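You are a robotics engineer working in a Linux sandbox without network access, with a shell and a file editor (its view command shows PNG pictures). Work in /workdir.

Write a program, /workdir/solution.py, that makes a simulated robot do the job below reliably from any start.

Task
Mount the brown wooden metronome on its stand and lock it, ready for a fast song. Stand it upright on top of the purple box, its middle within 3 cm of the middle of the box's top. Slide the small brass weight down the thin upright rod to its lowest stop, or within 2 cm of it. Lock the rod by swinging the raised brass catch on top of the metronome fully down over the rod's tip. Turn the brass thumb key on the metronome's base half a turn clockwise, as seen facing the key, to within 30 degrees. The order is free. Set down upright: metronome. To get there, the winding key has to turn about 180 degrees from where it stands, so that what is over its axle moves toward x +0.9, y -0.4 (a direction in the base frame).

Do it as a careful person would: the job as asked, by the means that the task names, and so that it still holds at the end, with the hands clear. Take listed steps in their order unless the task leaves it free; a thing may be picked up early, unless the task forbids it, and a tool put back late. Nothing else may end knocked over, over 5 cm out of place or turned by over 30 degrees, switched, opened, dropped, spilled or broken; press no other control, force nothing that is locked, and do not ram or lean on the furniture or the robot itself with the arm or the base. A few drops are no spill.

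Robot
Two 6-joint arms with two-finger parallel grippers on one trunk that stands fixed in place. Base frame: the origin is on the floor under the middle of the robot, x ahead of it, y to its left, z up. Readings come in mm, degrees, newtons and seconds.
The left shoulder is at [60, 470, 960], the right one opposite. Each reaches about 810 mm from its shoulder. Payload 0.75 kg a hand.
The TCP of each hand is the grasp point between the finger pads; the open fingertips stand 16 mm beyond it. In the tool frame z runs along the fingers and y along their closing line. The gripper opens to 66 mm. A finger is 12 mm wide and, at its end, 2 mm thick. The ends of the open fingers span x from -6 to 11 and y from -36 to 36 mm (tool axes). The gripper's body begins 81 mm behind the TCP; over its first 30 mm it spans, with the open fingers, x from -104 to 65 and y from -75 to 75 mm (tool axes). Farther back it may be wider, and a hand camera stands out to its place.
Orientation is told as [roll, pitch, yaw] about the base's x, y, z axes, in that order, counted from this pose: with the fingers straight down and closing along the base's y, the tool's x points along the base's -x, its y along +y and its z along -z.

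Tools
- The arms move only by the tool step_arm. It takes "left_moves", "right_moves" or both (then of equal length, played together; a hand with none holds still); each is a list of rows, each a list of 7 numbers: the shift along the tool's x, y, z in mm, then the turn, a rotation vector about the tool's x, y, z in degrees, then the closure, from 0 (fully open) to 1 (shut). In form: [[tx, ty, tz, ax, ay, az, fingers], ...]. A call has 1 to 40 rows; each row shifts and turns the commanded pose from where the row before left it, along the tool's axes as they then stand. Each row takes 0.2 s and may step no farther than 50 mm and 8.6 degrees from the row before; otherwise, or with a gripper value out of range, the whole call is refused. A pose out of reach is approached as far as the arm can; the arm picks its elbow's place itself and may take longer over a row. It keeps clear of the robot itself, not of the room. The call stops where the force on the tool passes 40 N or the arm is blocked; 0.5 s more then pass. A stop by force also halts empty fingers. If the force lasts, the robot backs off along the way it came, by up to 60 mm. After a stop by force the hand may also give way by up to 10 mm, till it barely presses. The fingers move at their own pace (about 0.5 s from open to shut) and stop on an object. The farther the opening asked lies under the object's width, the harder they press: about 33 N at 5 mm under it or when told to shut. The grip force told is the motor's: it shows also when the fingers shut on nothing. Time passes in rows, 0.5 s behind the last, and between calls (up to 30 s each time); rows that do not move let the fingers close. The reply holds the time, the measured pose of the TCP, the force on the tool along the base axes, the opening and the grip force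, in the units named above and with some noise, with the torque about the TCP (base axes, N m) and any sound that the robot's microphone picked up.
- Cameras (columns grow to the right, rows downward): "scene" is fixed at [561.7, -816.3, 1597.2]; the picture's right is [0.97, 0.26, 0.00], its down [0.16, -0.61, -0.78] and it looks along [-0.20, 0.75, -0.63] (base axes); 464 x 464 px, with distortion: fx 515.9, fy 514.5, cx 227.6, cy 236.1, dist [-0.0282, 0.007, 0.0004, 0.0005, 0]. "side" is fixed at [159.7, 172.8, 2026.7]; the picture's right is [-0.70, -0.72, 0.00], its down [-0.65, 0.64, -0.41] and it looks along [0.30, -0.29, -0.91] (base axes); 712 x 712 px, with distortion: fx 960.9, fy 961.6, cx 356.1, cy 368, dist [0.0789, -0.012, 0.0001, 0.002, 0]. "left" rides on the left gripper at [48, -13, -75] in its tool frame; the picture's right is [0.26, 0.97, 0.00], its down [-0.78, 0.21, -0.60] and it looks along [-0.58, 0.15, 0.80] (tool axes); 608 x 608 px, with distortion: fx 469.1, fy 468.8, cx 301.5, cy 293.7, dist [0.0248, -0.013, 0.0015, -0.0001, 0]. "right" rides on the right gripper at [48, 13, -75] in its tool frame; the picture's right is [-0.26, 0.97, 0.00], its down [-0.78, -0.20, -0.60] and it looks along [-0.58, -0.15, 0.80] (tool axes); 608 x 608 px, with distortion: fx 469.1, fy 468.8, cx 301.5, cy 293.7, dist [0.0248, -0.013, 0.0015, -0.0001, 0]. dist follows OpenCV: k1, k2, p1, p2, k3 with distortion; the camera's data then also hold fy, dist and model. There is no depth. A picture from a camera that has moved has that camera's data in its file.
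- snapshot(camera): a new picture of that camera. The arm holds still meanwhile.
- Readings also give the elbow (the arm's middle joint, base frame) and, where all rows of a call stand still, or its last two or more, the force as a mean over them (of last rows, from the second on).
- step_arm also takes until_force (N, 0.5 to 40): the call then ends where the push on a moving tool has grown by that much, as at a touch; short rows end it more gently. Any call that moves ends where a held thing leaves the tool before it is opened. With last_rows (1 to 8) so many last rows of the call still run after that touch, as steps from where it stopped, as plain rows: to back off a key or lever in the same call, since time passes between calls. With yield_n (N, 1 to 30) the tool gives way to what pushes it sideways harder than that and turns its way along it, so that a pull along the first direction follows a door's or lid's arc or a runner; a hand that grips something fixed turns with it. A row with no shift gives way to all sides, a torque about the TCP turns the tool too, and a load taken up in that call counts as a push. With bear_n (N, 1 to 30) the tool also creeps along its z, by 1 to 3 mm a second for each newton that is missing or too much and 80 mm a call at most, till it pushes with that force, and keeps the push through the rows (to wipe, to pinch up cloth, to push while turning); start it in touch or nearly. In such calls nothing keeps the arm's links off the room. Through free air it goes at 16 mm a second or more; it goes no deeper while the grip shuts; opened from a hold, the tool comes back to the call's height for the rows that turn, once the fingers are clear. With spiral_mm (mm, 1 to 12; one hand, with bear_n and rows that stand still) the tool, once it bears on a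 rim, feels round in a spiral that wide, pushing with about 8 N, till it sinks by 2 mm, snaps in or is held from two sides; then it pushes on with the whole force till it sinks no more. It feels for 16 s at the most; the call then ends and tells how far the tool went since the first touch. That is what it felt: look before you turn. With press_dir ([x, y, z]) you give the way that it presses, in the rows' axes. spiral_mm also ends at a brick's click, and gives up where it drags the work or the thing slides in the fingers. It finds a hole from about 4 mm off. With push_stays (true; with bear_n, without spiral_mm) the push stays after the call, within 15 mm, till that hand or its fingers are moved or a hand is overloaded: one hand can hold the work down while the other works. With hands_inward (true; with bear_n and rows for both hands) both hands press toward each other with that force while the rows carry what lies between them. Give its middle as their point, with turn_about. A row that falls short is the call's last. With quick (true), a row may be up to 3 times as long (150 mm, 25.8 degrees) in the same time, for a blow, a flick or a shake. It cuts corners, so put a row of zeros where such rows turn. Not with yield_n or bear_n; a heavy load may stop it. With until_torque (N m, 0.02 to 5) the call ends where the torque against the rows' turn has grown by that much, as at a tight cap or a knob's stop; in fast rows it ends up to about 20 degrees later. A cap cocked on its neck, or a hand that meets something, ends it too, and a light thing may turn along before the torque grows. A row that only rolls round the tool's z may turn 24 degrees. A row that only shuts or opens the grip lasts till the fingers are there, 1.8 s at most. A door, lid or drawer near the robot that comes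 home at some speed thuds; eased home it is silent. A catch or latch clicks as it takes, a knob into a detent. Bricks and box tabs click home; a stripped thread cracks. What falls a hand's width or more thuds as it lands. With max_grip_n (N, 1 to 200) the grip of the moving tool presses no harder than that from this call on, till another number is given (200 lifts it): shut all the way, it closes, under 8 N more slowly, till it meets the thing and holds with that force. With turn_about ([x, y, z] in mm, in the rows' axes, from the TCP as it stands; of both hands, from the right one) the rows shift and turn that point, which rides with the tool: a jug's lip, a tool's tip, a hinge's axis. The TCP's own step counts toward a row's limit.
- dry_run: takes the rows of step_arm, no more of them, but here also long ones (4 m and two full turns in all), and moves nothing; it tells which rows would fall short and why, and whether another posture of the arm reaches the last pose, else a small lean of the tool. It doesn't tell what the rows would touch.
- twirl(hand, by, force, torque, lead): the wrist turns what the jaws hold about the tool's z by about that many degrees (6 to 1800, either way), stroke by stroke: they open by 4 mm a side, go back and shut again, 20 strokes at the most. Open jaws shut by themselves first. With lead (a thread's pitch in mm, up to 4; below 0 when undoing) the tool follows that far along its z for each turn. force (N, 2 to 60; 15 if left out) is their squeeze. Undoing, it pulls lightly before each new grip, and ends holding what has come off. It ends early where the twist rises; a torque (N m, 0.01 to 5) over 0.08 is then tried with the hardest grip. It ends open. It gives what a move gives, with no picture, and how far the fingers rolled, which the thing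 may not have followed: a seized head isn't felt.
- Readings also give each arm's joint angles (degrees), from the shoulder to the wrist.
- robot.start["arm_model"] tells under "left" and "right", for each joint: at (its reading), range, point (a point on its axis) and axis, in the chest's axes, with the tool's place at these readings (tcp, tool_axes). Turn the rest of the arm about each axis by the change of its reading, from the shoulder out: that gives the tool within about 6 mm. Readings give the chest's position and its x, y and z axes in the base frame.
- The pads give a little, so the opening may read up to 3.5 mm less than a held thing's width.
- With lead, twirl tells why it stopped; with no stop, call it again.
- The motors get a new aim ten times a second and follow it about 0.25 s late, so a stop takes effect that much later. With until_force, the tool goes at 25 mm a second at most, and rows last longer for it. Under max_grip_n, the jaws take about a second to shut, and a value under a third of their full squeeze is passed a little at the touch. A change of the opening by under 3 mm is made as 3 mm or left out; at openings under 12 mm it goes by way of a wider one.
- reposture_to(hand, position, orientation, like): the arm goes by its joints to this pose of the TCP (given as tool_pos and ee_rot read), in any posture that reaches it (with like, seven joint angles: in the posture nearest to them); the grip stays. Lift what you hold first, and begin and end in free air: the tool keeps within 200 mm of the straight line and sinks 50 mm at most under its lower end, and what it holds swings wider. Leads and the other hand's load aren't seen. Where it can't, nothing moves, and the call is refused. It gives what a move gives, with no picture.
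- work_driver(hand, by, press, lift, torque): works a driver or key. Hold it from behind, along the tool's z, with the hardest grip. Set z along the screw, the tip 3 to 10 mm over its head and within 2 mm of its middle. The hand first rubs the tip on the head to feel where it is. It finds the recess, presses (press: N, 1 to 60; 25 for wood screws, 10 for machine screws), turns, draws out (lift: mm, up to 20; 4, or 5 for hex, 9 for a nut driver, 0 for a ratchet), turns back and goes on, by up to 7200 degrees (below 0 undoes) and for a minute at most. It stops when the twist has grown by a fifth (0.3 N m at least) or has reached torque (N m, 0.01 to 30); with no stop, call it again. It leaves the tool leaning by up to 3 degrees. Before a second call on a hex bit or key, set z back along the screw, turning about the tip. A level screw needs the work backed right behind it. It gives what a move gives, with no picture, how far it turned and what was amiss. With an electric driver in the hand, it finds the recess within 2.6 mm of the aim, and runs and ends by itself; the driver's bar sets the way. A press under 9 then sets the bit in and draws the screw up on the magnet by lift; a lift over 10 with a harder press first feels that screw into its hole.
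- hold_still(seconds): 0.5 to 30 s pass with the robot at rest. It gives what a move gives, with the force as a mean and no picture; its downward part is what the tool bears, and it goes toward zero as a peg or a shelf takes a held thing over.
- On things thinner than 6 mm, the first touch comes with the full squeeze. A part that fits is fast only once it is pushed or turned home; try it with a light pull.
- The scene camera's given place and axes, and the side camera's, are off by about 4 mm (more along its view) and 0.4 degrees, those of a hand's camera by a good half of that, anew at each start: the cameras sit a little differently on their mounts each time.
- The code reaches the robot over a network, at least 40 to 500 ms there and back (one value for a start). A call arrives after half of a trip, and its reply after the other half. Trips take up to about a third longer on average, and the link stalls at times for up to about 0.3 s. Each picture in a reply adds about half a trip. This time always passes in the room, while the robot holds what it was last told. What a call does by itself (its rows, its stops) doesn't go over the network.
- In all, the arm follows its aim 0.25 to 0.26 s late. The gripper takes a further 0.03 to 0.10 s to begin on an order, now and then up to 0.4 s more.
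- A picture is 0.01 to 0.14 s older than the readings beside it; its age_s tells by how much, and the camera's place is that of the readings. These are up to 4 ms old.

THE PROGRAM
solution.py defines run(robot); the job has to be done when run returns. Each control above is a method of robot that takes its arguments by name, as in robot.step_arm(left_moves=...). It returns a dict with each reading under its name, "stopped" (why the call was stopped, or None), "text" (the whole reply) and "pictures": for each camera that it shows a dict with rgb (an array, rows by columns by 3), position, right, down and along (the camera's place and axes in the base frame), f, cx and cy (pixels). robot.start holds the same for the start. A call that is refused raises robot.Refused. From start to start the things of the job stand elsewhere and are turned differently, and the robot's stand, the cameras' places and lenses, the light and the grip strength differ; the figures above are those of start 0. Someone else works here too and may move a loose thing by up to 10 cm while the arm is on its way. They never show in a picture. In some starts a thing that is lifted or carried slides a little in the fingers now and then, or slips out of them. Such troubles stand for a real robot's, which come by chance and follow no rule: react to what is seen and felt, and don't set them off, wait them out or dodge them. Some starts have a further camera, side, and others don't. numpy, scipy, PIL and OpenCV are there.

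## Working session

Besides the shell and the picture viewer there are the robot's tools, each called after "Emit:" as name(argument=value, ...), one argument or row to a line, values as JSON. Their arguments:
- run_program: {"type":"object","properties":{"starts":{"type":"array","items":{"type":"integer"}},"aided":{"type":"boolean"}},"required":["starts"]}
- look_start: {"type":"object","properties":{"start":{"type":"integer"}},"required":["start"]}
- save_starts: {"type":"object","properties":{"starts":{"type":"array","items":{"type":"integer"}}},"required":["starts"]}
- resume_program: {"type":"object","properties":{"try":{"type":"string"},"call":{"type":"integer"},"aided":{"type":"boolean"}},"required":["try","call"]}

Start 0 reads:
time: 0.0
left_tool_pos: [300.6, 469.9, 1158.1]
left_ee_rot: [0.0, 0.3, -0.1]
left_ft_force: [0.5, -0.4, 1.2]
left_torque: [0.0, 0.03, 0.01]
left_finger_gap: 66.1
left_grip_force: 0.0
left_joint angles: [0.0, -19.3, 0.0, 90.8, 0.0, 108.8, -0.2]
left_elbow: [17.0, 470.0, 1262.8]
right_tool_pos: [300.7, -469.4, 1158.2]
right_ee_rot: [0.2, 0.4, -0.1]
right_ft_force: [0.4, 0.0, 0.7]
right_torque: [-0.03, 0.04, -0.05]
right_finger_gap: 66.1
right_grip_force: 0.2
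right_joint angles: [-0.1, -19.2, 0.0, 90.7, 0.2, 108.9, 0.0]
right_elbow: [18.0, -470.1, 1263.0]
chest position: [0.1, -0.1, 960.0]
chest axes: [[1.0, 0.0, 0.0], [0.0, 1.0, 0.0], [0.0, 0.0, 1.0]]
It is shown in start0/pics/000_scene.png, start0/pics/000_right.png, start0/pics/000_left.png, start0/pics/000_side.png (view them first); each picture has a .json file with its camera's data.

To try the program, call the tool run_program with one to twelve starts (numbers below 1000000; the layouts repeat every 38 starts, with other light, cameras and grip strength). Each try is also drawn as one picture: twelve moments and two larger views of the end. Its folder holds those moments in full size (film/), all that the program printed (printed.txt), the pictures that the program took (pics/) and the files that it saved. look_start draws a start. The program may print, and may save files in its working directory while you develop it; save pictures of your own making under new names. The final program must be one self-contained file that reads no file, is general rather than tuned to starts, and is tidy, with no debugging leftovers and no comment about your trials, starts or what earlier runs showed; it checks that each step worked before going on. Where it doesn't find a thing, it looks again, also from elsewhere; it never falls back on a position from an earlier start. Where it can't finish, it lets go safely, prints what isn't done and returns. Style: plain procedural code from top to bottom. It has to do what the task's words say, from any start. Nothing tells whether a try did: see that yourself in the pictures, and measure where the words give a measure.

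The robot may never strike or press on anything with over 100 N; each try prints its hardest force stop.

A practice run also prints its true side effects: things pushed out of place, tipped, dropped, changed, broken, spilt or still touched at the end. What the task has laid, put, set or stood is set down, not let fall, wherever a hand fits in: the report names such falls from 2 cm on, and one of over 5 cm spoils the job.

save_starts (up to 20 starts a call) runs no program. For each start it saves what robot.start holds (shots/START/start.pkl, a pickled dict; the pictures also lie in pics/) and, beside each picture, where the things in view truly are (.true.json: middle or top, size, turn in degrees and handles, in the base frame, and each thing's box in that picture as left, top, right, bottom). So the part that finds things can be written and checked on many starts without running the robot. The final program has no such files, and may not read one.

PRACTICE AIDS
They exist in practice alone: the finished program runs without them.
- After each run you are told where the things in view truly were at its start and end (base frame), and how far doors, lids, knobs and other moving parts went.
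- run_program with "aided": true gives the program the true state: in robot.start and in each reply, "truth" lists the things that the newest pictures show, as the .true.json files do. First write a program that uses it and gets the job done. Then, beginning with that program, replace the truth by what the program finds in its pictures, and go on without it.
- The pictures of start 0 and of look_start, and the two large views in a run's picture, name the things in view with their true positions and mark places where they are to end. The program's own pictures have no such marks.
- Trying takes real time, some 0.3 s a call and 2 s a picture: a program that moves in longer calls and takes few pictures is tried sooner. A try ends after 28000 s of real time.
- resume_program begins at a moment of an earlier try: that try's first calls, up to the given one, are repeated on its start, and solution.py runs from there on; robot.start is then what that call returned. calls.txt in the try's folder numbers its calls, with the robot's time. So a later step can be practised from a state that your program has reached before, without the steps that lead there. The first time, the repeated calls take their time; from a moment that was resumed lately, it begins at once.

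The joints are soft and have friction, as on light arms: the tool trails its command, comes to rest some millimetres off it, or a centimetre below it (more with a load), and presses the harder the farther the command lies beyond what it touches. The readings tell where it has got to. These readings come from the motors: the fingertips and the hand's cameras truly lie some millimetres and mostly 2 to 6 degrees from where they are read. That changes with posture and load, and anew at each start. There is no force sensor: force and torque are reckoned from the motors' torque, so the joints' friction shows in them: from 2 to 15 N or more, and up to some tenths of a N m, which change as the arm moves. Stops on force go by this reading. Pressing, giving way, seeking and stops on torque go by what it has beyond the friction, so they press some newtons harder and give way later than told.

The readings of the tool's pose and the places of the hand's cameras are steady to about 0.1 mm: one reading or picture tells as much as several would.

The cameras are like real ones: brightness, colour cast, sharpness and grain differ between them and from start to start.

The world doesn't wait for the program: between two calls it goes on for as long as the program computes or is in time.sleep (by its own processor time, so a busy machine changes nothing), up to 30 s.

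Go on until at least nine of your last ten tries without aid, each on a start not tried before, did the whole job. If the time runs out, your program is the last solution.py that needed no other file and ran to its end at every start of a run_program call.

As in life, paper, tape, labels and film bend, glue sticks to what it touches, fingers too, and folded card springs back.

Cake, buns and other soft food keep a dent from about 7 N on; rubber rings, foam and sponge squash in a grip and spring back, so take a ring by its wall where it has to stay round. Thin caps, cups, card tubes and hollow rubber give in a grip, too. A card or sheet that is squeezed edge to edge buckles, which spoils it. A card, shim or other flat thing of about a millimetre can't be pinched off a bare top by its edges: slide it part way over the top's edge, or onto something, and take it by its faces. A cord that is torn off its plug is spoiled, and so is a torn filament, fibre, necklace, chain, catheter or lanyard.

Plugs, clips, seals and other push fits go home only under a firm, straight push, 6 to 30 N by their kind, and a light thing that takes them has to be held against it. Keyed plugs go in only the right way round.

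```bash
cd /workdir; ls -laR . | head -50; cat start0/pics/*.json; nproc; free -g; python3 -c "import cv2, scipy, numpy; print(cv2.__version__, scipy.__version__, numpy.__version__)"
```

```text
.:
total 16
drwxr-xr-x  4 agent agent 4096 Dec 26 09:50 .
drwxr-xr-x 22 root  root  4096 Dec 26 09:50 ..
drwxr-xr-x  2 agent agent 4096 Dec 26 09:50 pics
drwxr-xr-x  3 agent agent 4096 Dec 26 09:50 start0

./pics:
total 8
drwxr-xr-x 2 agent agent 4096 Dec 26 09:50 .
drwxr-xr-x 4 agent agent 4096 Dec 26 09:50 ..

./start0:
total 12
drwxr-xr-x 3 agent agent 4096 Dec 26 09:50 .
drwxr-xr-x 4 agent agent 4096 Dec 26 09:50 ..
drwxr-xr-x 2 agent agent 4096 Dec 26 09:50 pics

./start0/pics:
total 1868
drwxr-xr-x 2 agent agent   4096 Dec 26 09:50 .
drwxr-xr-x 3 agent agent   4096 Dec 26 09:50 ..
-rw-r--r-- 1 agent agent    274 Jan  1  1970 000_left.json
-rw-r--r-- 1 agent agent 541810 Jan  1  1970 000_left.png
-rw-r--r-- 1 agent agent    276 Jan  1  1970 000_right.json
-rw-r--r-- 1 agent agent 451347 Jan  1  1970 000_right.png
-rw-r--r-- 1 agent agent    273 Jan  1  1970 000_scene.json
-rw-r--r-- 1 agent agent 291943 Jan  1  1970 000_scene.png
-rw-r--r-- 1 agent agent    273 Jan  1  1970 000_side.json
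-rw-r--r-- 1 agent agent 593347 Jan  1  1970 000_side.png
{"position": [252.8, 457.9, 1233.6], "right": [-0.2536, 0.9673, -0.0002], "down": [0.779, 0.2043, 0.5929], "along": [0.5736, 0.1501, -0.8053], "f": 469.1, "cx": 301.5, "cy": 293.7, "fy": 468.8, "dist": [0.0248, -0.013, 0.0015, -0.0001, 0], "model": "radial", "age_s": 0.024}{"position": [253.9, -456.7, 1232.6], "right": [0.2583, 0.9661, 0.0005], "down": [0.7789, -0.2085, 0.5915], "along": [0.5716, -0.1524, -0.8063], "f": 469.1, "cx": 301.5, "cy": 293.7, "fy": 468.8, "dist": [0.0248, -0.013, 0.0015, -0.0001, 0], "model": "radial", "age_s": 0.049}{"position": [561.7, -816.3, 1597.2], "right": [0.9658, 0.2595, 0.0], "down": [0.1629, -0.6064, -0.7783], "along": [-0.2019, 0.7517, -0.6279], "f": 515.9, "cx": 227.6, "cy": 236.1, "fy": 514.5, "dist": [-0.0282, 0.007, 0.0004, 0.0005, 0], "model": "radial", "age_s": 0.045}{"position": [159.7, 172.8, 2026.7], "right": [-0.6978, -0.7163, 0.0], "down": [-0.6523, 0.6355, -0.4131], "along": [0.2959, -0.2882, -0.9107], "f": 960.9, "cx": 356.1, "cy": 368.0, "fy": 961.6, "dist": [0.0789, -0.012, 0.0001, 0.002, 0], "model": "radial", "age_s": 0.051}2
               total        used        free      shared  buff/cache   available
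Mem:               3           0           3           0           0           3
Swap:              0           0           0
4.12.0 1.16.1 2.3.5
```

View /workdir/start0/pics/000_scene.png

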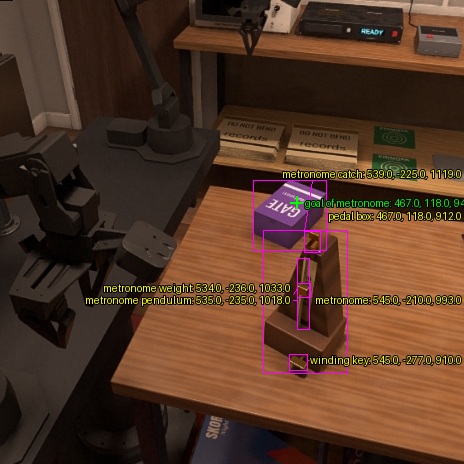

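View /workdir/start0/pics/000_side.png

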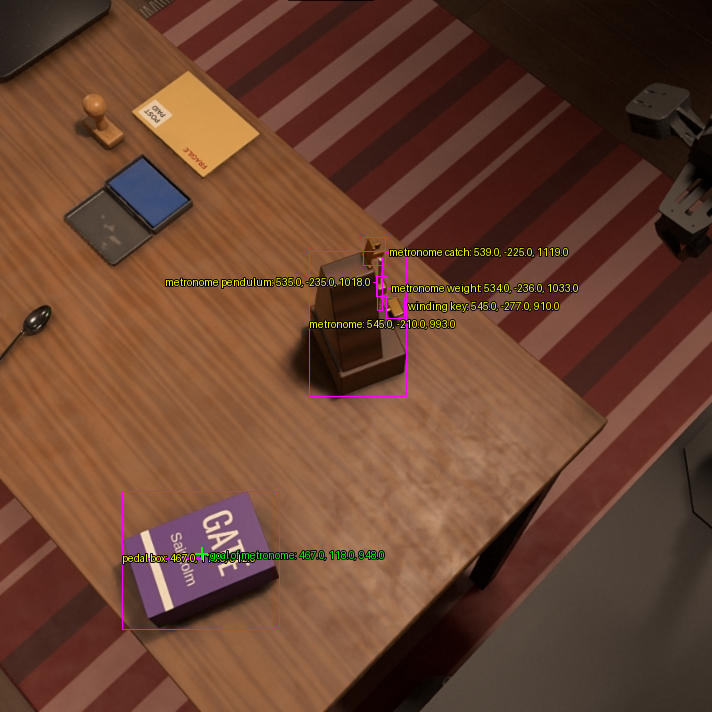

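View /workdir/start0/pics/000_right.png

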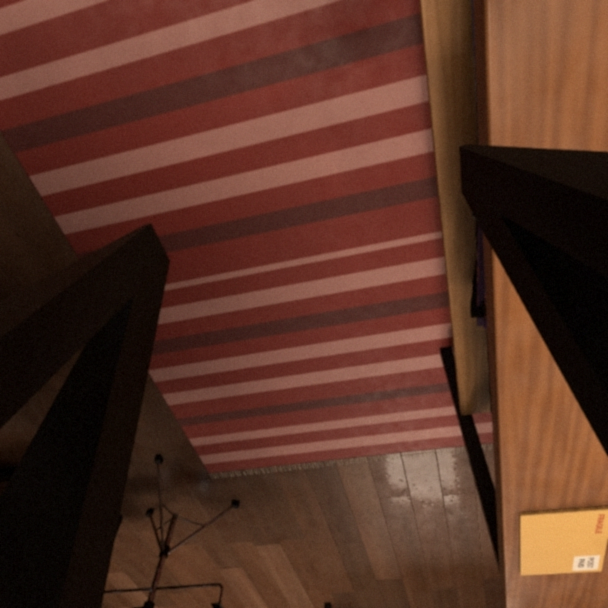

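View /workdir/start0/pics/000_left.png

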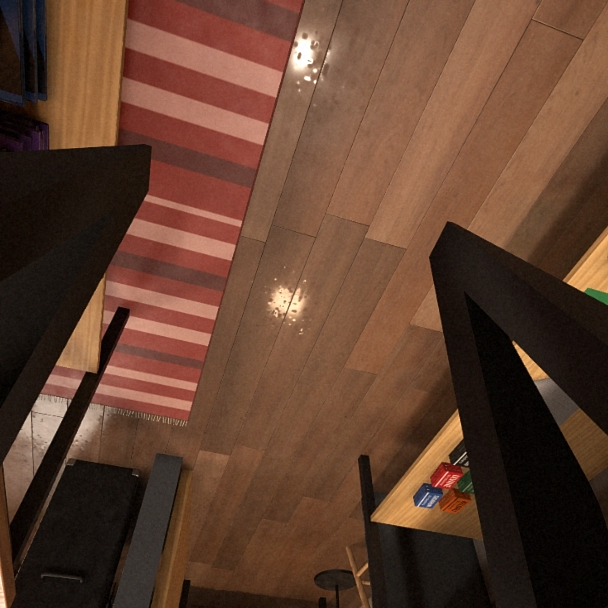

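Emit:
save_starts(
  starts=[0,1,2,3,4,5,6,7,8,9,10,11,12,13,14,15,16,17,18,19],
)

```text
shots/0: start.pkl, pics/000_scene.true.json, pics/000_right.true.json, pics/000_left.true.json, pics/000_side.true.json
shots/1: start.pkl, pics/000_scene.true.json, pics/000_right.true.json, pics/000_left.true.json, pics/000_side.true.json
shots/2: start.pkl, pics/000_scene.true.json, pics/000_right.true.json, pics/000_left.true.json, pics/000_side.true.json
shots/3: start.pkl, pics/000_scene.true.json, pics/000_right.true.json, pics/000_left.true.json, pics/000_side.true.json
shots/4: start.pkl, pics/000_scene.true.json, pics/000_right.true.json, pics/000_left.true.json, pics/000_side.true.json
shots/5: start.pkl, pics/000_scene.true.json, pics/000_right.true.json, pics/000_left.true.json, pics/000_side.true.json
shots/6: start.pkl, pics/000_scene.true.json, pics/000_right.true.json, pics/000_left.true.json, pics/000_side.true.json
shots/7: start.pkl, pics/000_scene.true.json, pics/000_right.true.json, pics/000_left.true.json, pics/000_side.true.json
shots/8: start.pkl, pics/000_scene.true.json, pics/000_right.true.json, pics/000_left.true.json, pics/000_side.true.json
shots/9: start.pkl, pics/000_scene.true.json, pics/000_right.true.json, pics/000_left.true.json, pics/000_side.true.json
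shots/10: start.pkl, pics/000_scene.true.json, pics/000_right.true.json, pics/000_left.true.json, pics/000_side.true.json
shots/11: start.pkl, pics/000_scene.true.json, pics/000_right.true.json, pics/000_left.true.json, pics/000_side.true.json
shots/12: start.pkl, pics/000_scene.true.json, pics/000_right.true.json, pics/000_left.true.json, pics/000_side.true.json
shots/13: start.pkl, pics/000_scene.true.json, pics/000_right.true.json, pics/000_left.true.json, pics/000_side.true.json
shots/14: start.pkl, pics/000_scene.true.json, pics/000_right.true.json, pics/000_left.true.json, pics/000_side.true.json
shots/15: start.pkl, pics/000_scene.true.json, pics/000_right.true.json, pics/000_left.true.json, pics/000_side.true.json
shots/16: start.pkl, pics/000_scene.true.json, pics/000_right.true.json, pics/000_left.true.json, pics/000_side.true.json
shots/17: start.pkl, pics/000_scene.true.json, pics/000_right.true.json, pics/000_left.true.json, pics/000_side.true.json
shots/18: start.pkl, pics/000_scene.true.json, pics/000_right.true.json, pics/000_left.true.json, pics/000_side.true.json
shots/19: start.pkl, pics/000_scene.true.json, pics/000_right.true.json, pics/000_left.true.json, pics/000_side.true.json
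```

Emit:
save_starts(
  starts=[20,21,22,23,24,25,26,27,28,29,30,31,32,33,34,35,36,37],
)

```text
shots/20: start.pkl, pics/000_scene.true.json, pics/000_right.true.json, pics/000_left.true.json, pics/000_side.true.json
shots/21: start.pkl, pics/000_scene.true.json, pics/000_right.true.json, pics/000_left.true.json, pics/000_side.true.json
shots/22: start.pkl, pics/000_scene.true.json, pics/000_right.true.json, pics/000_left.true.json, pics/000_side.true.json
shots/23: start.pkl, pics/000_scene.true.json, pics/000_right.true.json, pics/000_left.true.json, pics/000_side.true.json
shots/24: start.pkl, pics/000_scene.true.json, pics/000_right.true.json, pics/000_left.true.json, pics/000_side.true.json
shots/25: start.pkl, pics/000_scene.true.json, pics/000_right.true.json, pics/000_left.true.json, pics/000_side.true.json
shots/26: start.pkl, pics/000_scene.true.json, pics/000_right.true.json, pics/000_left.true.json, pics/000_side.true.json
shots/27: start.pkl, pics/000_scene.true.json, pics/000_right.true.json, pics/000_left.true.json, pics/000_side.true.json
shots/28: start.pkl, pics/000_scene.true.json, pics/000_right.true.json, pics/000_left.true.json, pics/000_side.true.json
shots/29: start.pkl, pics/000_scene.true.json, pics/000_right.true.json, pics/000_left.true.json, pics/000_side.true.json
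shots/30: start.pkl, pics/000_scene.true.json, pics/000_right.true.json, pics/000_left.true.json, pics/000_side.true.json
shots/31: start.pkl, pics/000_scene.true.json, pics/000_right.true.json, pics/000_left.true.json, pics/000_side.true.json
shots/32: start.pkl, pics/000_scene.true.json, pics/000_right.true.json, pics/000_left.true.json, pics/000_side.true.json
shots/33: start.pkl, pics/000_scene.true.json, pics/000_right.true.json, pics/000_left.true.json, pics/000_side.true.json
shots/34: start.pkl, pics/000_scene.true.json, pics/000_right.true.json, pics/000_left.true.json, pics/000_side.true.json
shots/35: start.pkl, pics/000_scene.true.json, pics/000_right.true.json, pics/000_left.true.json, pics/000_side.true.json
shots/36: start.pkl, pics/000_scene.true.json, pics/000_right.true.json, pics/000_left.true.json, pics/000_side.true.json
shots/37: start.pkl, pics/000_scene.true.json, pics/000_right.true.json, pics/000_left.true.json, pics/000_side.true.json
```

```bash
cd /workdir; ls shots/0 shots/0/pics; cat shots/0/pics/000_scene.true.json; echo; cat shots/0/pics/000_side.true.json; echo; python3 -c "
import pickle, numpy as np
d=pickle.load(open('shots/0/start.pkl','rb'))
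for k,v in d.items():
    if k=='pictures':
        for c,p in v.items(): print(c,{a:(b.shape if a=='rgb' else b) for a,b in p.items()})
    else: print(k,':',v)
"
```

```text
shots/0:
pics
start.pkl

shots/0/pics:
000_left.json
000_left.png
000_left.true.json
000_right.json
000_right.png
000_right.true.json
000_scene.json
000_scene.png
000_scene.true.json
000_side.json
000_side.png
000_side.true.json
{"time_s": 0.0, "things": [{"name": "metronome", "centre": [545.0, -210.0, 993.0], "size": [110.0, 90.0, 225.0], "yaw": -22.0, "tilt": 0, "foot_top_z": [880.0, 1105.0], "box": [263, 230, 347, 373]}, {"name": "pedal box", "centre": [467.0, 118.0, 912.0], "size": [95.0, 150.0, 65.0], "yaw": 158.0, "tilt": 0, "foot_top_z": [880.0, 945.0], "box": [253, 180, 326, 250]}, {"name": "metronome weight", "centre": [534.0, -236.0, 1033.0], "handles": [[534.0, -238.0, 1033.0]], "moves": "slides", "axis": [0.0, 0.0, 1.0], "now": 45.0, "shut_open": [0.0, 90.0], "box": [297, 283, 310, 297]}, {"name": "metronome catch", "centre": [539.0, -225.0, 1119.0], "handles": [[539.0, -224.0, 1132.0]], "moves": "turns", "axis": [-0.93, 0.38, 0.0], "pivot": [541.0, -219.0, 1103.0], "now": 80.0, "shut_open": [0.0, 80.0], "box": [304, 231, 320, 252]}, {"name": "winding key", "centre": [545.0, -277.0, 910.0], "handles": [[544.0, -280.0, 910.0]], "moves": "turns", "axis": [0.38, 0.93, 0.0], "pivot": [551.0, -261.0, 910.0], "now": -0.0, "shut_open": [0.0, 360.0], "box": [289, 354, 307, 370]}, {"name": "metronome pendulum", "centre": [535.0, -235.0, 1018.0], "moves": "turns", "axis": [0.38, 0.93, 0.0], "pivot": [535.0, -235.0, 935.0], "now": 0.0, "shut_open": [-28.0, 28.0], "box": [297, 258, 309, 329]}]}
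{"time_s": 0.0, "things": [{"name": "metronome", "centre": [545.0, -210.0, 993.0], "size": [110.0, 90.0, 225.0], "yaw": -22.0, "tilt": 0, "foot_top_z": [880.0, 1105.0], "box": [309, 251, 406, 396]}, {"name": "pedal box", "centre": [467.0, 118.0, 912.0], "size": [95.0, 150.0, 65.0], "yaw": 158.0, "tilt": 0, "foot_top_z": [880.0, 945.0], "box": [122, 491, 279, 629]}, {"name": "metronome weight", "centre": [534.0, -236.0, 1033.0], "handles": [[534.0, -238.0, 1033.0]], "moves": "slides", "axis": [0.0, 0.0, 1.0], "now": 45.0, "shut_open": [0.0, 90.0], "box": [376, 276, 387, 296]}, {"name": "metronome catch", "centre": [539.0, -225.0, 1119.0], "handles": [[539.0, -224.0, 1132.0]], "moves": "turns", "axis": [-0.93, 0.38, 0.0], "pivot": [541.0, -219.0, 1103.0], "now": 80.0, "shut_open": [0.0, 80.0], "box": [363, 237, 385, 265]}, {"name": "winding key", "centre": [545.0, -277.0, 910.0], "handles": [[544.0, -280.0, 910.0]], "moves": "turns", "axis": [0.38, 0.93, 0.0], "pivot": [551.0, -261.0, 910.0], "now": -0.0, "shut_open": [0.0, 360.0], "box": [386, 297, 404, 318]}, {"name": "metronome pendulum", "centre": [535.0, -235.0, 1018.0], "moves": "turns", "axis": [0.38, 0.93, 0.0], "pivot": [535.0, -235.0, 935.0], "now": 0.0, "shut_open": [-28.0, 28.0], "box": [377, 257, 382, 310]}]}
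stopped : None
text : time: 0.0
left_tool_pos: [300.6, 469.9, 1158.1]
left_ee_rot: [0.0, 0.3, -0.1]
left_ft_force: [0.5, -0.4, 1.2]
left_torque: [0.0, 0.03, 0.01]
left_finger_gap: 66.1
left_grip_force: 0.0
left_joint angles: [0.0, -19.3, 0.0, 90.8, 0.0, 108.8, -0.2]
left_elbow: [17.0, 470.0, 1262.8]
right_tool_pos: [300.7, -469.4, 1158.2]
right_ee_rot: [0.2, 0.4, -0.1]
right_ft_force: [0.4, 0.0, 0.7]
right_torque: [-0.03, 0.04, -0.05]
right_finger_gap: 66.1
right_grip_force: 0.2
right_joint angles: [-0.1, -19.2, 0.0, 90.7, 0.2, 108.9, 0.0]
right_elbow: [18.0, -470.1, 1263.0]
chest position: [0.1, -0.1, 960.0]
chest axes: [[1.0, 0.0, 0.0], [0.0, 1.0, 0.0], [0.0, 0.0, 1.0]]
time : 0.0
left_tool_pos : [300.6, 469.9, 1158.1]
left_ee_rot : [0.0, 0.3, -0.1]
left_ft_force : [0.5, -0.4, 1.2]
left_torque : [0.0, 0.03, 0.01]
left_finger_gap : 66.1
left_grip_force : 0.0
left_joint angles : [0.0, -19.3, 0.0, 90.8, 0.0, 108.8, -0.2]
left_elbow : [17.0, 470.0, 1262.8]
right_tool_pos : [300.7, -469.4, 1158.2]
right_ee_rot : [0.2, 0.4, -0.1]
right_ft_force : [0.4, 0.0, 0.7]
right_torque : [-0.03, 0.04, -0.05]
right_finger_gap : 66.1
right_grip_force : 0.2
right_joint angles : [-0.1, -19.2, 0.0, 90.7, 0.2, 108.9, 0.0]
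right_elbow : [18.0, -470.1, 1263.0]
chest position : [0.1, -0.1, 960.0]
chest axes : [[1.0, 0.0, 0.0], [0.0, 1.0, 0.0], [0.0, 0.0, 1.0]]
scene {'position': array([ 561.7, -816.3, 1597.2]), 'right': array([0.9658, 0.2595, 0.    ]), 'down': array([ 0.1629, -0.6064, -0.7783]), 'along': array([-0.2019,  0.7517, -0.6279]), 'f': 515.9, 'cx': 227.6, 'cy': 236.1, 'fy': 514.5, 'dist': array([-0.0282,  0.007 ,  0.0004,  0.0005,  0.    ]), 'model': 'radial', 'age_s': 0.045, 'rgb': (464, 464, 3)}
right {'position': array([ 253.9, -456.7, 1232.6]), 'right': array([2.583e-01, 9.661e-01, 5.000e-04]), 'down': array([ 0.7789, -0.2085,  0.5915]), 'along': array([ 0.5716, -0.1524, -0.8063]), 'f': 469.1, 'cx': 301.5, 'cy': 293.7, 'fy': 468.8, 'dist': array([ 0.0248, -0.013 ,  0.0015, -0.0001,  0.    ]), 'model': 'radial', 'age_s': 0.049, 'rgb': (608, 608, 3)}
left {'position': array([ 252.8,  457.9, 1233.6]), 'right': array([-2.536e-01,  9.673e-01, -2.000e-04]), 'down': array([0.779 , 0.2043, 0.5929]), 'along': array([ 0.5736,  0.1501, -0.8053]), 'f': 469.1, 'cx': 301.5, 'cy': 293.7, 'fy': 468.8, 'dist': array([ 0.0248, -0.013 ,  0.0015, -0.0001,  0.    ]), 'model': 'radial', 'age_s': 0.024, 'rgb': (608, 608, 3)}
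side {'position': array([ 159.7,  172.8, 2026.7]), 'right': array([-0.6978, -0.7163,  0.    ]), 'down': array([-0.6523,  0.6355, -0.4131]), 'along': array([ 0.2959, -0.2882, -0.9107]), 'f': 960.9, 'cx': 356.1, 'cy': 368.0, 'fy': 961.6, 'dist': array([ 0.0789, -0.012 ,  0.0001,  0.002 ,  0.    ]), 'model': 'radial', 'age_s': 0.051, 'rgb': (712, 712, 3)}
arm_model : {'left': {'at': [-0.03, -19.33, 0.0, 90.85, 0.01, 108.81, -0.17], 'range': [[-175.0, 175.0], [-104.0, 70.0], [0.0, 0.0], [2.0, 178.0], [-175.0, 175.0], [-105.0, 126.0], [-175.0, 175.0]], 'point': [[60.0, 470.0, -48.0], [60.0, 470.0, 0.0], [60.0, 470.0, 0.0], [16.9, 470.0, 302.8], [206.6, 470.1, 366.2], [301.4, 470.1, 397.9], [300.8, 470.1, 293.2]], 'axis': [[0.0, 0.0, -1.0], [-0.0006, 1.0, 0.0], [0.0, 0.0, 0.0], [-0.0006, 1.0, 0.0], [-0.9484, -0.0006, -0.317], [-0.0005, 1.0, -0.0002], [0.0057, 0.0002, 1.0]], 'slides': [False, False, False, False, False, False, False], 'tcp': [300.4, 470.1, 198.2], 'tool_axes': [[-1.0, 0.0017, 0.0049], [0.0017, 1.0, -0.0002], [-0.0049, -0.0002, -1.0]]}, 'right': {'at': [-0.06, -19.2, 0.0, 90.73, 0.19, 108.9, 0.04], 'range': [[-175.0, 175.0], [-104.0, 70.0], [0.0, 0.0], [2.0, 178.0], [-175.0, 175.0], [-105.0, 126.0], [-175.0, 175.0]], 'point': [[60.0, -470.0, -48.1], [60.0, -470.0, 0.0], [60.0, -470.0, 0.0], [17.6, -470.0, 302.9], [207.3, -470.2, 366.2], [302.1, -470.3, 397.9], [301.3, -469.9, 293.2]], 'axis': [[0.0, 0.0, 1.0], [0.001, 1.0, 0.0], [0.0, 0.0, 0.0], [0.001, 1.0, 0.0], [0.9485, -0.001, 0.3167], [0.0, 1.0, 0.0032], [-0.0077, 0.0032, -1.0]], 'slides': [False, False, False, False, False, False, False], 'tcp': [300.7, -469.6, 198.2], 'tool_axes': [[-1.0, 0.0014, 0.0069], [0.0014, 1.0, 0.0032], [-0.0069, 0.0032, -1.0]]}}
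```

```bash
cd /workdir; cat > lay.py <<'E'
import pickle, json, numpy as np, glob, os,sys
starts=[int(a) for a in sys.argv[1:]] or range(38)
for s in starts:
    d=pickle.load(open(f'shots/{s}/start.pkl','rb'))
    T={}
    vis={}
    for f in sorted(glob.glob(f'shots/{s}/pics/*.true.json')):
        c=os.path.basename(f).split('_')[1].split('.')[0]
        for t in json.load(open(f))['things']:
            T[t['name']]=t; vis.setdefault(c,[]).append(t['name'][-4:])
    m=T.get('metronome'); b=[t for n,t in T.items() if 'box' in n]
    p=d['pictures']
    print(s,'M',m['centre'],m['size'],m['yaw'],'| B',[(x['name'],x['centre'],x['size'],x['yaw']) for x in b],'| w',T.get('metronome weight',{}).get('now'),'c',T.get('metronome catch',{}).get('now'),'k',T.get('winding key',{}).get('now'),'p',T.get('metronome pendulum',{}).get('now'),'chest',d['chest position'],list(p), [n for n in T if 'metronome' not in n and 'box' not in n and 'key' not in n])
print()
for s in starts:
    d=pickle.load(open(f'shots/{s}/start.pkl','rb'))
    p=d['pictures']
    print(s,[(c,p[c]['position'].round().tolist(),p[c]['rgb'].shape[:2],p[c]['f']) for c in p if c in('scene','side')],p['right']['rgb'].shape,p['right']['f'],d['right_tool_pos'],d['right_ee_rot'])
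E
python3 lay.py
```

```text
0 M [545.0, -210.0, 993.0] [110.0, 90.0, 225.0] -22.0 | B [('pedal box', [467.0, 118.0, 912.0], [95.0, 150.0, 65.0], 158.0)] | w 45.0 c 80.0 k -0.0 p 0.0 chest [0.1, -0.1, 960.0] ['scene', 'right', 'left', 'side'] []
1 M [473.0, -122.0, 993.0] [110.0, 90.0, 225.0] 128.0 | B [('pedal box', [532.0, 164.0, 912.0], [95.0, 150.0, 65.0], 23.0)] | w 45.0 c 80.0 k -0.0 p 0.0 chest [-0.0, -0.1, 960.0] ['scene', 'right', 'left', 'side'] []
2 M [459.0, 6.0, 993.0] [110.0, 90.0, 225.0] -99.0 | B [('pedal box', [625.0, -15.0, 912.0], [95.0, 150.0, 65.0], 19.0)] | w 45.0 c 80.0 k -0.0 p None chest [0.1, 0.2, 959.9] ['scene', 'right', 'left', 'side'] []
3 M [491.0, -171.0, 993.0] [110.0, 90.0, 225.0] 120.0 | B [('pedal box', [452.0, -13.0, 912.0], [95.0, 150.0, 65.0], -88.0)] | w 45.0 c 80.0 k -0.0 p 0.0 chest [-0.0, -0.2, 959.9] ['scene', 'right', 'left', 'side'] []
4 M [396.0, -116.0, 993.0] [110.0, 90.0, 225.0] -30.0 | B [('pedal box', [571.0, 78.0, 912.0], [95.0, 150.0, 65.0], -102.0)] | w 45.0 c 80.0 k -0.0 p 0.0 chest [-0.2, -0.1, 960.2] ['scene', 'right', 'left', 'side'] []
5 M [382.0, -125.0, 993.0] [110.0, 90.0, 225.0] -108.0 | B [('pedal box', [609.0, -24.0, 912.0], [95.0, 150.0, 65.0], -67.0)] | w 45.0 c 80.0 k -0.0 p 0.0 chest [-0.1, -0.0, 960.0] ['scene', 'right', 'left', 'side'] []
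6 M [524.0, -205.0, 993.0] [110.0, 90.0, 225.0] 81.0 | B [('pedal box', [544.0, 77.0, 912.0], [95.0, 150.0, 65.0], 13.0)] | w 45.0 c 80.0 k -0.0 p 0.0 chest [-0.1, 0.0, 960.0] ['scene', 'right', 'left', 'side'] []
7 M [362.0, -154.0, 993.0] [110.0, 90.0, 225.0] 134.0 | B [('pedal box', [568.0, 75.0, 912.0], [95.0, 150.0, 65.0], -27.0)] | w 45.0 c 80.0 k -0.0 p 0.0 chest [0.1, -0.1, 959.9] ['scene', 'right', 'left', 'side'] []
8 M [416.0, 1.0, 993.0] [110.0, 90.0, 225.0] 65.0 | B [('pedal box', [565.0, 62.0, 912.0], [95.0, 150.0, 65.0], 167.0)] | w 45.0 c 80.0 k -0.0 p None chest [-0.2, 0.0, 960.0] ['scene', 'right', 'left', 'side'] []
9 M [362.0, -190.0, 993.0] [110.0, 90.0, 225.0] -138.0 | B [('pedal box', [527.0, 121.0, 912.0], [95.0, 150.0, 65.0], 40.0)] | w 45.0 c 80.0 k -0.0 p 0.0 chest [0.1, -0.0, 960.0] ['scene', 'right', 'left', 'side'] []
10 M [436.0, 34.0, 993.0] [110.0, 90.0, 225.0] 144.0 | B [('pedal box', [573.0, 137.0, 912.0], [95.0, 150.0, 65.0], 4.0)] | w 45.0 c 80.0 k -0.0 p None chest [0.1, -0.0, 959.9] ['scene', 'right', 'left', 'side'] []
11 M [439.0, -131.0, 993.0] [110.0, 90.0, 225.0] -145.0 | B [('pedal box', [545.0, 57.0, 912.0], [95.0, 150.0, 65.0], -41.0)] | w 45.0 c 80.0 k -0.0 p 0.0 chest [-0.1, 0.1, 959.9] ['scene', 'right', 'left', 'side'] []
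12 M [511.0, -174.0, 993.0] [110.0, 90.0, 225.0] -108.0 | B [('pedal box', [630.0, 183.0, 912.0], [95.0, 150.0, 65.0], 5.0)] | w 45.0 c 80.0 k -0.0 p 0.0 chest [0.2, 0.1, 960.1] ['scene', 'right', 'left', 'side'] []
13 M [423.0, 4.0, 993.0] [110.0, 90.0, 225.0] 25.0 | B [('pedal box', [552.0, 290.0, 912.0], [95.0, 150.0, 65.0], 22.0)] | w 45.0 c 80.0 k -0.0 p None chest [0.1, 0.1, 960.0] ['scene', 'right', 'left', 'side'] []
14 M [557.0, -126.0, 993.0] [110.0, 90.0, 225.0] 42.0 | B [('pedal box', [485.0, 183.0, 912.0], [95.0, 150.0, 65.0], 140.0)] | w 45.0 c 80.0 k -0.0 p 0.0 chest [0.0, -0.1, 960.0] ['scene', 'right', 'left', 'side'] []
15 M [481.0, -130.0, 993.0] [110.0, 90.0, 225.0] -94.0 | B [('pedal box', [447.0, 119.0, 912.0], [95.0, 150.0, 65.0], 126.0)] | w 45.0 c 80.0 k -0.0 p 0.0 chest [-0.1, -0.1, 959.9] ['scene', 'right', 'left', 'side'] []
16 M [495.0, -17.0, 993.0] [110.0, 90.0, 225.0] -6.0 | B [('pedal box', [584.0, 316.0, 912.0], [95.0, 150.0, 65.0], 117.0)] | w 45.0 c 80.0 k -0.0 p None chest [0.1, -0.0, 960.0] ['scene', 'right', 'left', 'side'] []
17 M [307.0, -113.0, 993.0] [110.0, 90.0, 225.0] 14.0 | B [('pedal box', [440.0, 76.0, 912.0], [95.0, 150.0, 65.0], -103.0)] | w 45.0 c 80.0 k -0.0 p -0.0 chest [0.0, -0.1, 960.0] ['scene', 'right', 'left', 'side'] []
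18 M [415.0, -115.0, 993.0] [110.0, 90.0, 225.0] 145.0 | B [('pedal box', [586.0, 73.0, 912.0], [95.0, 150.0, 65.0], -48.0)] | w 45.0 c 80.0 k -0.0 p 0.0 chest [0.1, -0.1, 960.0] ['scene', 'right', 'left', 'side'] []
19 M [402.0, -68.0, 993.0] [110.0, 90.0, 225.0] 57.0 | B [('pedal box', [703.0, 112.0, 912.0], [95.0, 150.0, 65.0], -66.0)] | w 45.0 c 80.0 k -0.0 p -0.0 chest [0.2, 0.1, 960.0] ['scene', 'right', 'left', 'side'] []
20 M [474.0, 13.0, 993.0] [110.0, 90.0, 225.0] 156.0 | B [('pedal box', [614.0, 194.0, 912.0], [95.0, 150.0, 65.0], -91.0)] | w 45.0 c 80.0 k -0.0 p None chest [0.1, -0.1, 960.1] ['scene', 'right', 'left', 'side'] []
21 M [381.0, -130.0, 993.0] [110.0, 90.0, 225.0] -123.0 | B [('pedal box', [556.0, 92.0, 912.0], [95.0, 150.0, 65.0], 114.0)] | w 45.0 c 80.0 k -0.0 p 0.0 chest [-0.0, -0.1, 960.0] ['scene', 'right', 'left', 'side'] []
22 M [340.0, -68.0, 993.0] [110.0, 90.0, 225.0] 92.0 | B [('pedal box', [619.0, 123.0, 912.0], [95.0, 150.0, 65.0], -157.0)] | w 45.0 c 80.0 k -0.0 p 0.0 chest [0.0, -0.0, 960.0] ['scene', 'right', 'left', 'side'] []
23 M [336.0, -21.0, 993.0] [110.0, 90.0, 225.0] 81.0 | B [('pedal box', [556.0, 63.0, 912.0], [95.0, 150.0, 65.0], -7.0)] | w 45.0 c 80.0 k -0.0 p None chest [-0.0, 0.0, 959.8] ['scene', 'right', 'left', 'side'] []
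24 M [445.0, -59.0, 993.0] [110.0, 90.0, 225.0] 109.0 | B [('pedal box', [507.0, 227.0, 912.0], [95.0, 150.0, 65.0], -176.0)] | w 45.0 c 80.0 k -0.0 p None chest [-0.0, 0.0, 960.0] ['scene', 'right', 'left', 'side'] []
25 M [409.0, -66.0, 993.0] [110.0, 90.0, 225.0] -42.0 | B [('pedal box', [612.0, 41.0, 912.0], [95.0, 150.0, 65.0], -12.0)] | w 45.0 c 80.0 k -0.0 p 0.0 chest [0.1, 0.0, 960.1] ['scene', 'right', 'left', 'side'] []
26 M [471.0, -83.0, 993.0] [110.0, 90.0, 225.0] -9.0 | B [('pedal box', [482.0, 84.0, 912.0], [95.0, 150.0, 65.0], 7.0)] | w 45.0 c 80.0 k -0.0 p 0.0 chest [0.1, 0.0, 959.9] ['scene', 'right', 'left', 'side'] []
27 M [541.0, 50.0, 993.0] [110.0, 90.0, 225.0] -39.0 | B [('pedal box', [497.0, 204.0, 912.0], [95.0, 150.0, 65.0], 91.0)] | w 45.0 c 80.0 k -0.0 p None chest [-0.2, 0.1, 960.0] ['scene', 'right', 'left', 'side'] []
28 M [373.0, 37.0, 993.0] [110.0, 90.0, 225.0] -137.0 | B [('pedal box', [677.0, 83.0, 912.0], [95.0, 150.0, 65.0], 167.0)] | w 45.0 c 80.0 k -0.0 p 0.0 chest [0.1, 0.0, 959.9] ['scene', 'right', 'left', 'side'] []
29 M [515.0, -126.0, 993.0] [110.0, 90.0, 225.0] -178.0 | B [('pedal box', [502.0, 219.0, 912.0], [95.0, 150.0, 65.0], 61.0)] | w 45.0 c 80.0 k -0.0 p None chest [-0.1, 0.0, 960.0] ['scene', 'right', 'left', 'side'] []
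30 M [388.0, -33.0, 993.0] [110.0, 90.0, 225.0] -67.0 | B [('pedal box', [548.0, 168.0, 912.0], [95.0, 150.0, 65.0], -131.0)] | w 45.0 c 80.0 k -0.0 p 0.0 chest [0.1, -0.0, 960.0] ['scene', 'right', 'left', 'side'] []
31 M [505.0, -20.0, 993.0] [110.0, 90.0, 225.0] 25.0 | B [('pedal box', [550.0, 382.0, 912.0], [95.0, 150.0, 65.0], -178.0)] | w 45.0 c 80.0 k -0.0 p None chest [0.0, 0.0, 960.1] ['scene', 'right', 'left', 'side'] []
32 M [504.0, -230.0, 993.0] [110.0, 90.0, 225.0] 120.0 | B [('pedal box', [572.0, 20.0, 912.0], [95.0, 150.0, 65.0], 106.0)] | w 45.0 c 80.0 k -0.0 p 0.0 chest [-0.1, -0.0, 959.9] ['scene', 'right', 'left', 'side'] []
33 M [353.0, -22.0, 993.0] [110.0, 90.0, 225.0] 96.0 | B [('pedal box', [502.0, -12.0, 912.0], [95.0, 150.0, 65.0], 93.0)] | w 45.0 c 80.0 k -0.0 p None chest [0.0, -0.2, 959.6] ['scene', 'right', 'left', 'side'] []
34 M [384.0, -115.0, 993.0] [110.0, 90.0, 225.0] -116.0 | B [('pedal box', [431.0, 95.0, 912.0], [95.0, 150.0, 65.0], 43.0)] | w 45.0 c 80.0 k -0.0 p 0.0 chest [-0.1, -0.1, 960.0] ['scene', 'right', 'left', 'side'] []
35 M [464.0, -33.0, 993.0] [110.0, 90.0, 225.0] 81.0 | B [('pedal box', [616.0, 11.0, 912.0], [95.0, 150.0, 65.0], 150.0)] | w 45.0 c 80.0 k -0.0 p None chest [0.1, 0.0, 960.0] ['scene', 'right', 'left', 'side'] []
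36 M [433.0, -51.0, 993.0] [110.0, 90.0, 225.0] 37.0 | B [('pedal box', [649.0, 123.0, 912.0], [95.0, 150.0, 65.0], 97.0)] | w 45.0 c 80.0 k -0.0 p 0.0 chest [0.0, -0.1, 960.0] ['scene', 'right', 'left', 'side'] []
37 M [372.0, -130.0, 993.0] [110.0, 90.0, 225.0] 164.0 | B [('pedal box', [587.0, -52.0, 912.0], [95.0, 150.0, 65.0], 138.0)] | w 45.0 c 80.0 k -0.0 p 0.0 chest [-0.1, 0.1, 960.0] ['scene', 'right', 'left', 'side'] []

0 [('scene', [562.0, -816.0, 1597.0], (464, 464), 515.9), ('side', [160.0, 173.0, 2027.0], (712, 712), 960.9)] (608, 608, 3) 469.1 [300.7, -469.4, 1158.2] [0.2, 0.4, -0.1]
1 [('scene', [993.0, 16.0, 1876.0], (464, 464), 374.4), ('side', [416.0, 89.0, 2075.0], (712, 712), 960.9)] (608, 608, 3) 469.1 [300.5, -469.7, 1158.1] [0.1, 0.4, 0.0]
2 [('scene', [-88.0, -789.0, 2038.0], (464, 464), 603.4), ('side', [111.0, -148.0, 2023.0], (712, 712), 960.9)] (608, 608, 3) 469.1 [300.5, -470.3, 1158.6] [-0.1, 0.3, 0.1]
3 [('scene', [1423.0, 1084.0, 1986.0], (464, 464), 603.4), ('side', [781.0, 390.0, 2326.0], (712, 712), 960.9)] (608, 608, 3) 469.1 [300.6, -469.7, 1158.5] [0.1, 0.3, -0.1]
4 [('scene', [-103.0, -453.0, 1795.0], (464, 464), 603.4), ('side', [295.0, -1.0, 2065.0], (712, 712), 858.6)] (608, 608, 3) 469.1 [300.5, -470.5, 1158.2] [-0.1, 0.4, 0.2]
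5 [('scene', [844.0, 782.0, 2003.0], (464, 464), 603.4), ('side', [5.0, 156.0, 1994.0], (712, 712), 743.5)] (608, 608, 3) 469.1 [300.7, -470.7, 1158.0] [-0.1, 0.4, -0.3]
6 [('scene', [1322.0, -31.0, 1622.0], (464, 464), 422.4), ('side', [609.0, 180.0, 2078.0], (712, 712), 960.9)] (608, 608, 3) 469.1 [300.7, -470.1, 1158.1] [-0.1, 0.4, -0.2]
7 [('scene', [819.0, 585.0, 1716.0], (464, 464), 481.5), ('side', [708.0, -76.0, 2010.0], (712, 712), 554.7)] (608, 608, 3) 469.1 [300.6, -469.9, 1157.8] [0.0, 0.4, -0.2]
8 [('scene', [618.0, -687.0, 1725.0], (464, 464), 550.2), ('side', [635.0, -134.0, 2032.0], (712, 712), 582.6)] (608, 608, 3) 469.1 [300.7, -470.2, 1158.5] [-0.1, 0.3, -0.1]
9 [('scene', [918.0, -19.0, 1822.0], (464, 464), 343.0), ('side', [346.0, 185.0, 2043.0], (712, 712), 910.8)] (608, 608, 3) 469.1 [300.4, -470.4, 1158.3] [-0.1, 0.4, -0.1]
10 [('scene', [1057.0, 486.0, 1601.0], (464, 464), 420.4), ('side', [580.0, 87.0, 2057.0], (712, 712), 750.0)] (608, 608, 3) 469.1 [300.4, -469.7, 1158.6] [0.1, 0.3, -0.2]
11 [('scene', [981.0, 252.0, 1768.0], (464, 464), 368.0), ('side', [358.0, 138.0, 2058.0], (712, 712), 960.9)] (608, 608, 3) 469.1 [300.5, -470.3, 1157.9] [-0.1, 0.4, 0.1]
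12 [('scene', [753.0, 718.0, 1611.0], (464, 464), 442.5), ('side', [313.0, 209.0, 2049.0], (712, 712), 822.9)] (608, 608, 3) 469.1 [300.9, -470.3, 1157.5] [-0.1, 0.5, -0.1]
13 [('scene', [998.0, 390.0, 1744.0], (464, 464), 398.1), ('side', [506.0, -85.0, 2068.0], (712, 712), 770.8)] (608, 608, 3) 469.1 [300.3, -470.1, 1158.4] [0.0, 0.4, -0.2]
14 [('scene', [1793.0, -651.0, 2052.0], (464, 464), 603.4), ('side', [685.0, -32.0, 2086.0], (712, 712), 521.9)] (608, 608, 3) 469.1 [300.8, -470.4, 1158.3] [-0.2, 0.4, -0.2]
15 [('scene', [284.0, -665.0, 1781.0], (464, 464), 603.4), ('side', [-3.0, -98.0, 2012.0], (712, 712), 547.3)] (608, 608, 3) 469.1 [300.5, -470.0, 1158.0] [0.0, 0.5, 0.2]
16 [('scene', [1041.0, -1350.0, 1981.0], (464, 464), 603.4), ('side', [385.0, -290.0, 2040.0], (712, 712), 960.9)] (608, 608, 3) 469.1 [300.5, -470.2, 1158.7] [-0.1, 0.3, 0.1]
17 [('scene', [1032.0, -1215.0, 2028.0], (464, 464), 603.4), ('side', [546.0, 96.0, 2028.0], (712, 712), 869.4)] (608, 608, 3) 469.1 [300.2, -470.0, 1158.5] [0.1, 0.4, -0.2]
18 [('scene', [586.0, 768.0, 1644.0], (464, 464), 541.6), ('side', [733.0, 39.0, 2024.0], (712, 712), 566.9)] (608, 608, 3) 469.1 [300.9, -470.1, 1158.6] [-0.1, 0.3, -0.2]
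19 [('scene', [922.0, -501.0, 1812.0], (464, 464), 551.7), ('side', [472.0, 342.0, 2031.0], (712, 712), 883.4)] (608, 608, 3) 469.1 [300.3, -470.2, 1157.8] [-0.1, 0.5, 0.1]
20 [('scene', [-84.0, 394.0, 1810.0], (464, 464), 484.1), ('side', [807.0, -76.0, 2019.0], (712, 712), 587.8)] (608, 608, 3) 469.1 [300.5, -469.9, 1158.3] [0.1, 0.4, -0.2]
21 [('scene', [-179.0, -360.0, 1838.0], (464, 464), 603.4), ('side', [221.0, 101.0, 2055.0], (712, 712), 960.9)] (608, 608, 3) 469.1 [300.6, -469.6, 1158.5] [0.1, 0.3, -0.1]
22 [('scene', [335.0, -685.0, 1763.0], (464, 464), 592.8), ('side', [520.0, -64.0, 2060.0], (712, 712), 946.4)] (608, 608, 3) 469.1 [300.4, -469.9, 1158.0] [-0.1, 0.4, 0.2]
23 [('scene', [889.0, 280.0, 1836.0], (464, 464), 376.5), ('side', [482.0, -479.0, 2316.0], (712, 712), 960.9)] (608, 608, 3) 469.1 [300.4, -469.5, 1158.5] [0.0, 0.3, 0.1]
24 [('scene', [1010.0, 517.0, 1622.0], (464, 464), 428.5), ('side', [647.0, 124.0, 2035.0], (712, 712), 567.3)] (608, 608, 3) 469.1 [300.6, -469.8, 1158.1] [0.1, 0.4, -0.1]
25 [('scene', [218.0, -553.0, 1874.0], (464, 464), 560.8), ('side', [68.0, 54.0, 2021.0], (712, 712), 529.7)] (608, 608, 3) 469.1 [300.4, -469.9, 1158.6] [0.1, 0.3, 0.2]
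26 [('scene', [96.0, -552.0, 1834.0], (464, 464), 460.5), ('side', [146.0, 30.0, 2043.0], (712, 712), 960.9)] (608, 608, 3) 469.1 [300.7, -469.9, 1158.4] [0.0, 0.3, -0.1]
27 [('scene', [-134.0, 487.0, 1730.0], (464, 464), 533.5), ('side', [232.0, -84.0, 2057.0], (712, 712), 960.9)] (608, 608, 3) 469.1 [300.6, -469.5, 1158.3] [0.1, 0.3, -0.1]
28 [('scene', [76.0, 562.0, 1823.0], (464, 464), 481.8), ('side', [184.0, -41.0, 2050.0], (712, 712), 960.9)] (608, 608, 3) 469.1 [300.5, -470.2, 1158.2] [-0.1, 0.4, 0.1]
29 [('scene', [874.0, 987.0, 1806.0], (464, 464), 603.4), ('side', [440.0, 77.0, 2073.0], (712, 712), 960.9)] (608, 608, 3) 469.1 [300.4, -469.9, 1158.2] [0.1, 0.3, -0.1]
30 [('scene', [-71.0, -437.0, 1857.0], (464, 464), 603.4), ('side', [-116.0, 139.0, 2332.0], (712, 712), 780.5)] (608, 608, 3) 469.1 [300.3, -470.1, 1158.5] [-0.2, 0.4, 0.2]
31 [('scene', [1062.0, -14.0, 1894.0], (464, 464), 394.5), ('side', [295.0, -319.0, 2063.0], (712, 712), 960.9)] (608, 608, 3) 469.1 [300.2, -469.7, 1158.3] [0.1, 0.4, 0.0]
32 [('scene', [276.0, 679.0, 1780.0], (464, 464), 603.4), ('side', [423.0, 177.0, 2075.0], (712, 712), 960.9)] (608, 608, 3) 469.1 [300.3, -470.6, 1157.9] [-0.1, 0.4, -0.3]
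33 [('scene', [306.0, 791.0, 1623.0], (464, 464), 603.4), ('side', [699.0, -20.0, 1994.0], (712, 712), 539.6)] (608, 608, 3) 469.1 [300.2, -470.5, 1158.4] [-0.1, 0.3, -0.1]
34 [('scene', [-517.0, -795.0, 1790.0], (464, 464), 603.4), ('side', [6.0, -1.0, 2038.0], (712, 712), 540.4)] (608, 608, 3) 469.1 [300.2, -470.5, 1158.4] [-0.1, 0.3, 0.0]
35 [('scene', [1072.0, 411.0, 1725.0], (464, 464), 424.4), ('side', [712.0, -88.0, 2047.0], (712, 712), 572.3)] (608, 608, 3) 469.1 [300.4, -470.3, 1158.3] [-0.1, 0.4, 0.2]
36 [('scene', [1051.0, -138.0, 1863.0], (464, 464), 393.8), ('side', [495.0, -366.0, 2013.0], (712, 712), 937.5)] (608, 608, 3) 469.1 [300.8, -470.4, 1158.1] [-0.1, 0.3, 0.0]
37 [('scene', [1003.0, 216.0, 1817.0], (464, 464), 381.6), ('side', [234.0, 328.0, 1998.0], (712, 712), 960.9)] (608, 608, 3) 469.1 [300.5, -469.8, 1158.1] [0.1, 0.4, 0.2]
```

```bash
cd /workdir; cat > mont.py <<'E'
import pickle, json, numpy as np, cv2, sys
def mont(cam, starts, out, sz=400, cols=5):
    ims=[]
    for s in starts:
        d=pickle.load(open(f'shots/{s}/start.pkl','rb'))
        if cam not in d['pictures']: continue
        im=cv2.resize(d['pictures'][cam]['rgb'][:,:,::-1],(sz,sz),interpolation=cv2.INTER_AREA).copy()
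        cv2.putText(im,str(s),(5,25),0,0.9,(0,255,0),2)
        ims.append(im)
    while len(ims)%cols: ims.append(np.zeros_like(ims[0]))
    cv2.imwrite(out,np.vstack([np.hstack(ims[i:i+cols]) for i in range(0,len(ims),cols)]))
mont('scene',range(0,20),'pics/m_scene0.png')
mont('scene',range(20,38),'pics/m_scene1.png')
mont('side',range(0,20),'pics/m_side0.png')
mont('side',range(20,38),'pics/m_side1.png')
E
python3 mont.py
```

```text
(no output)
```

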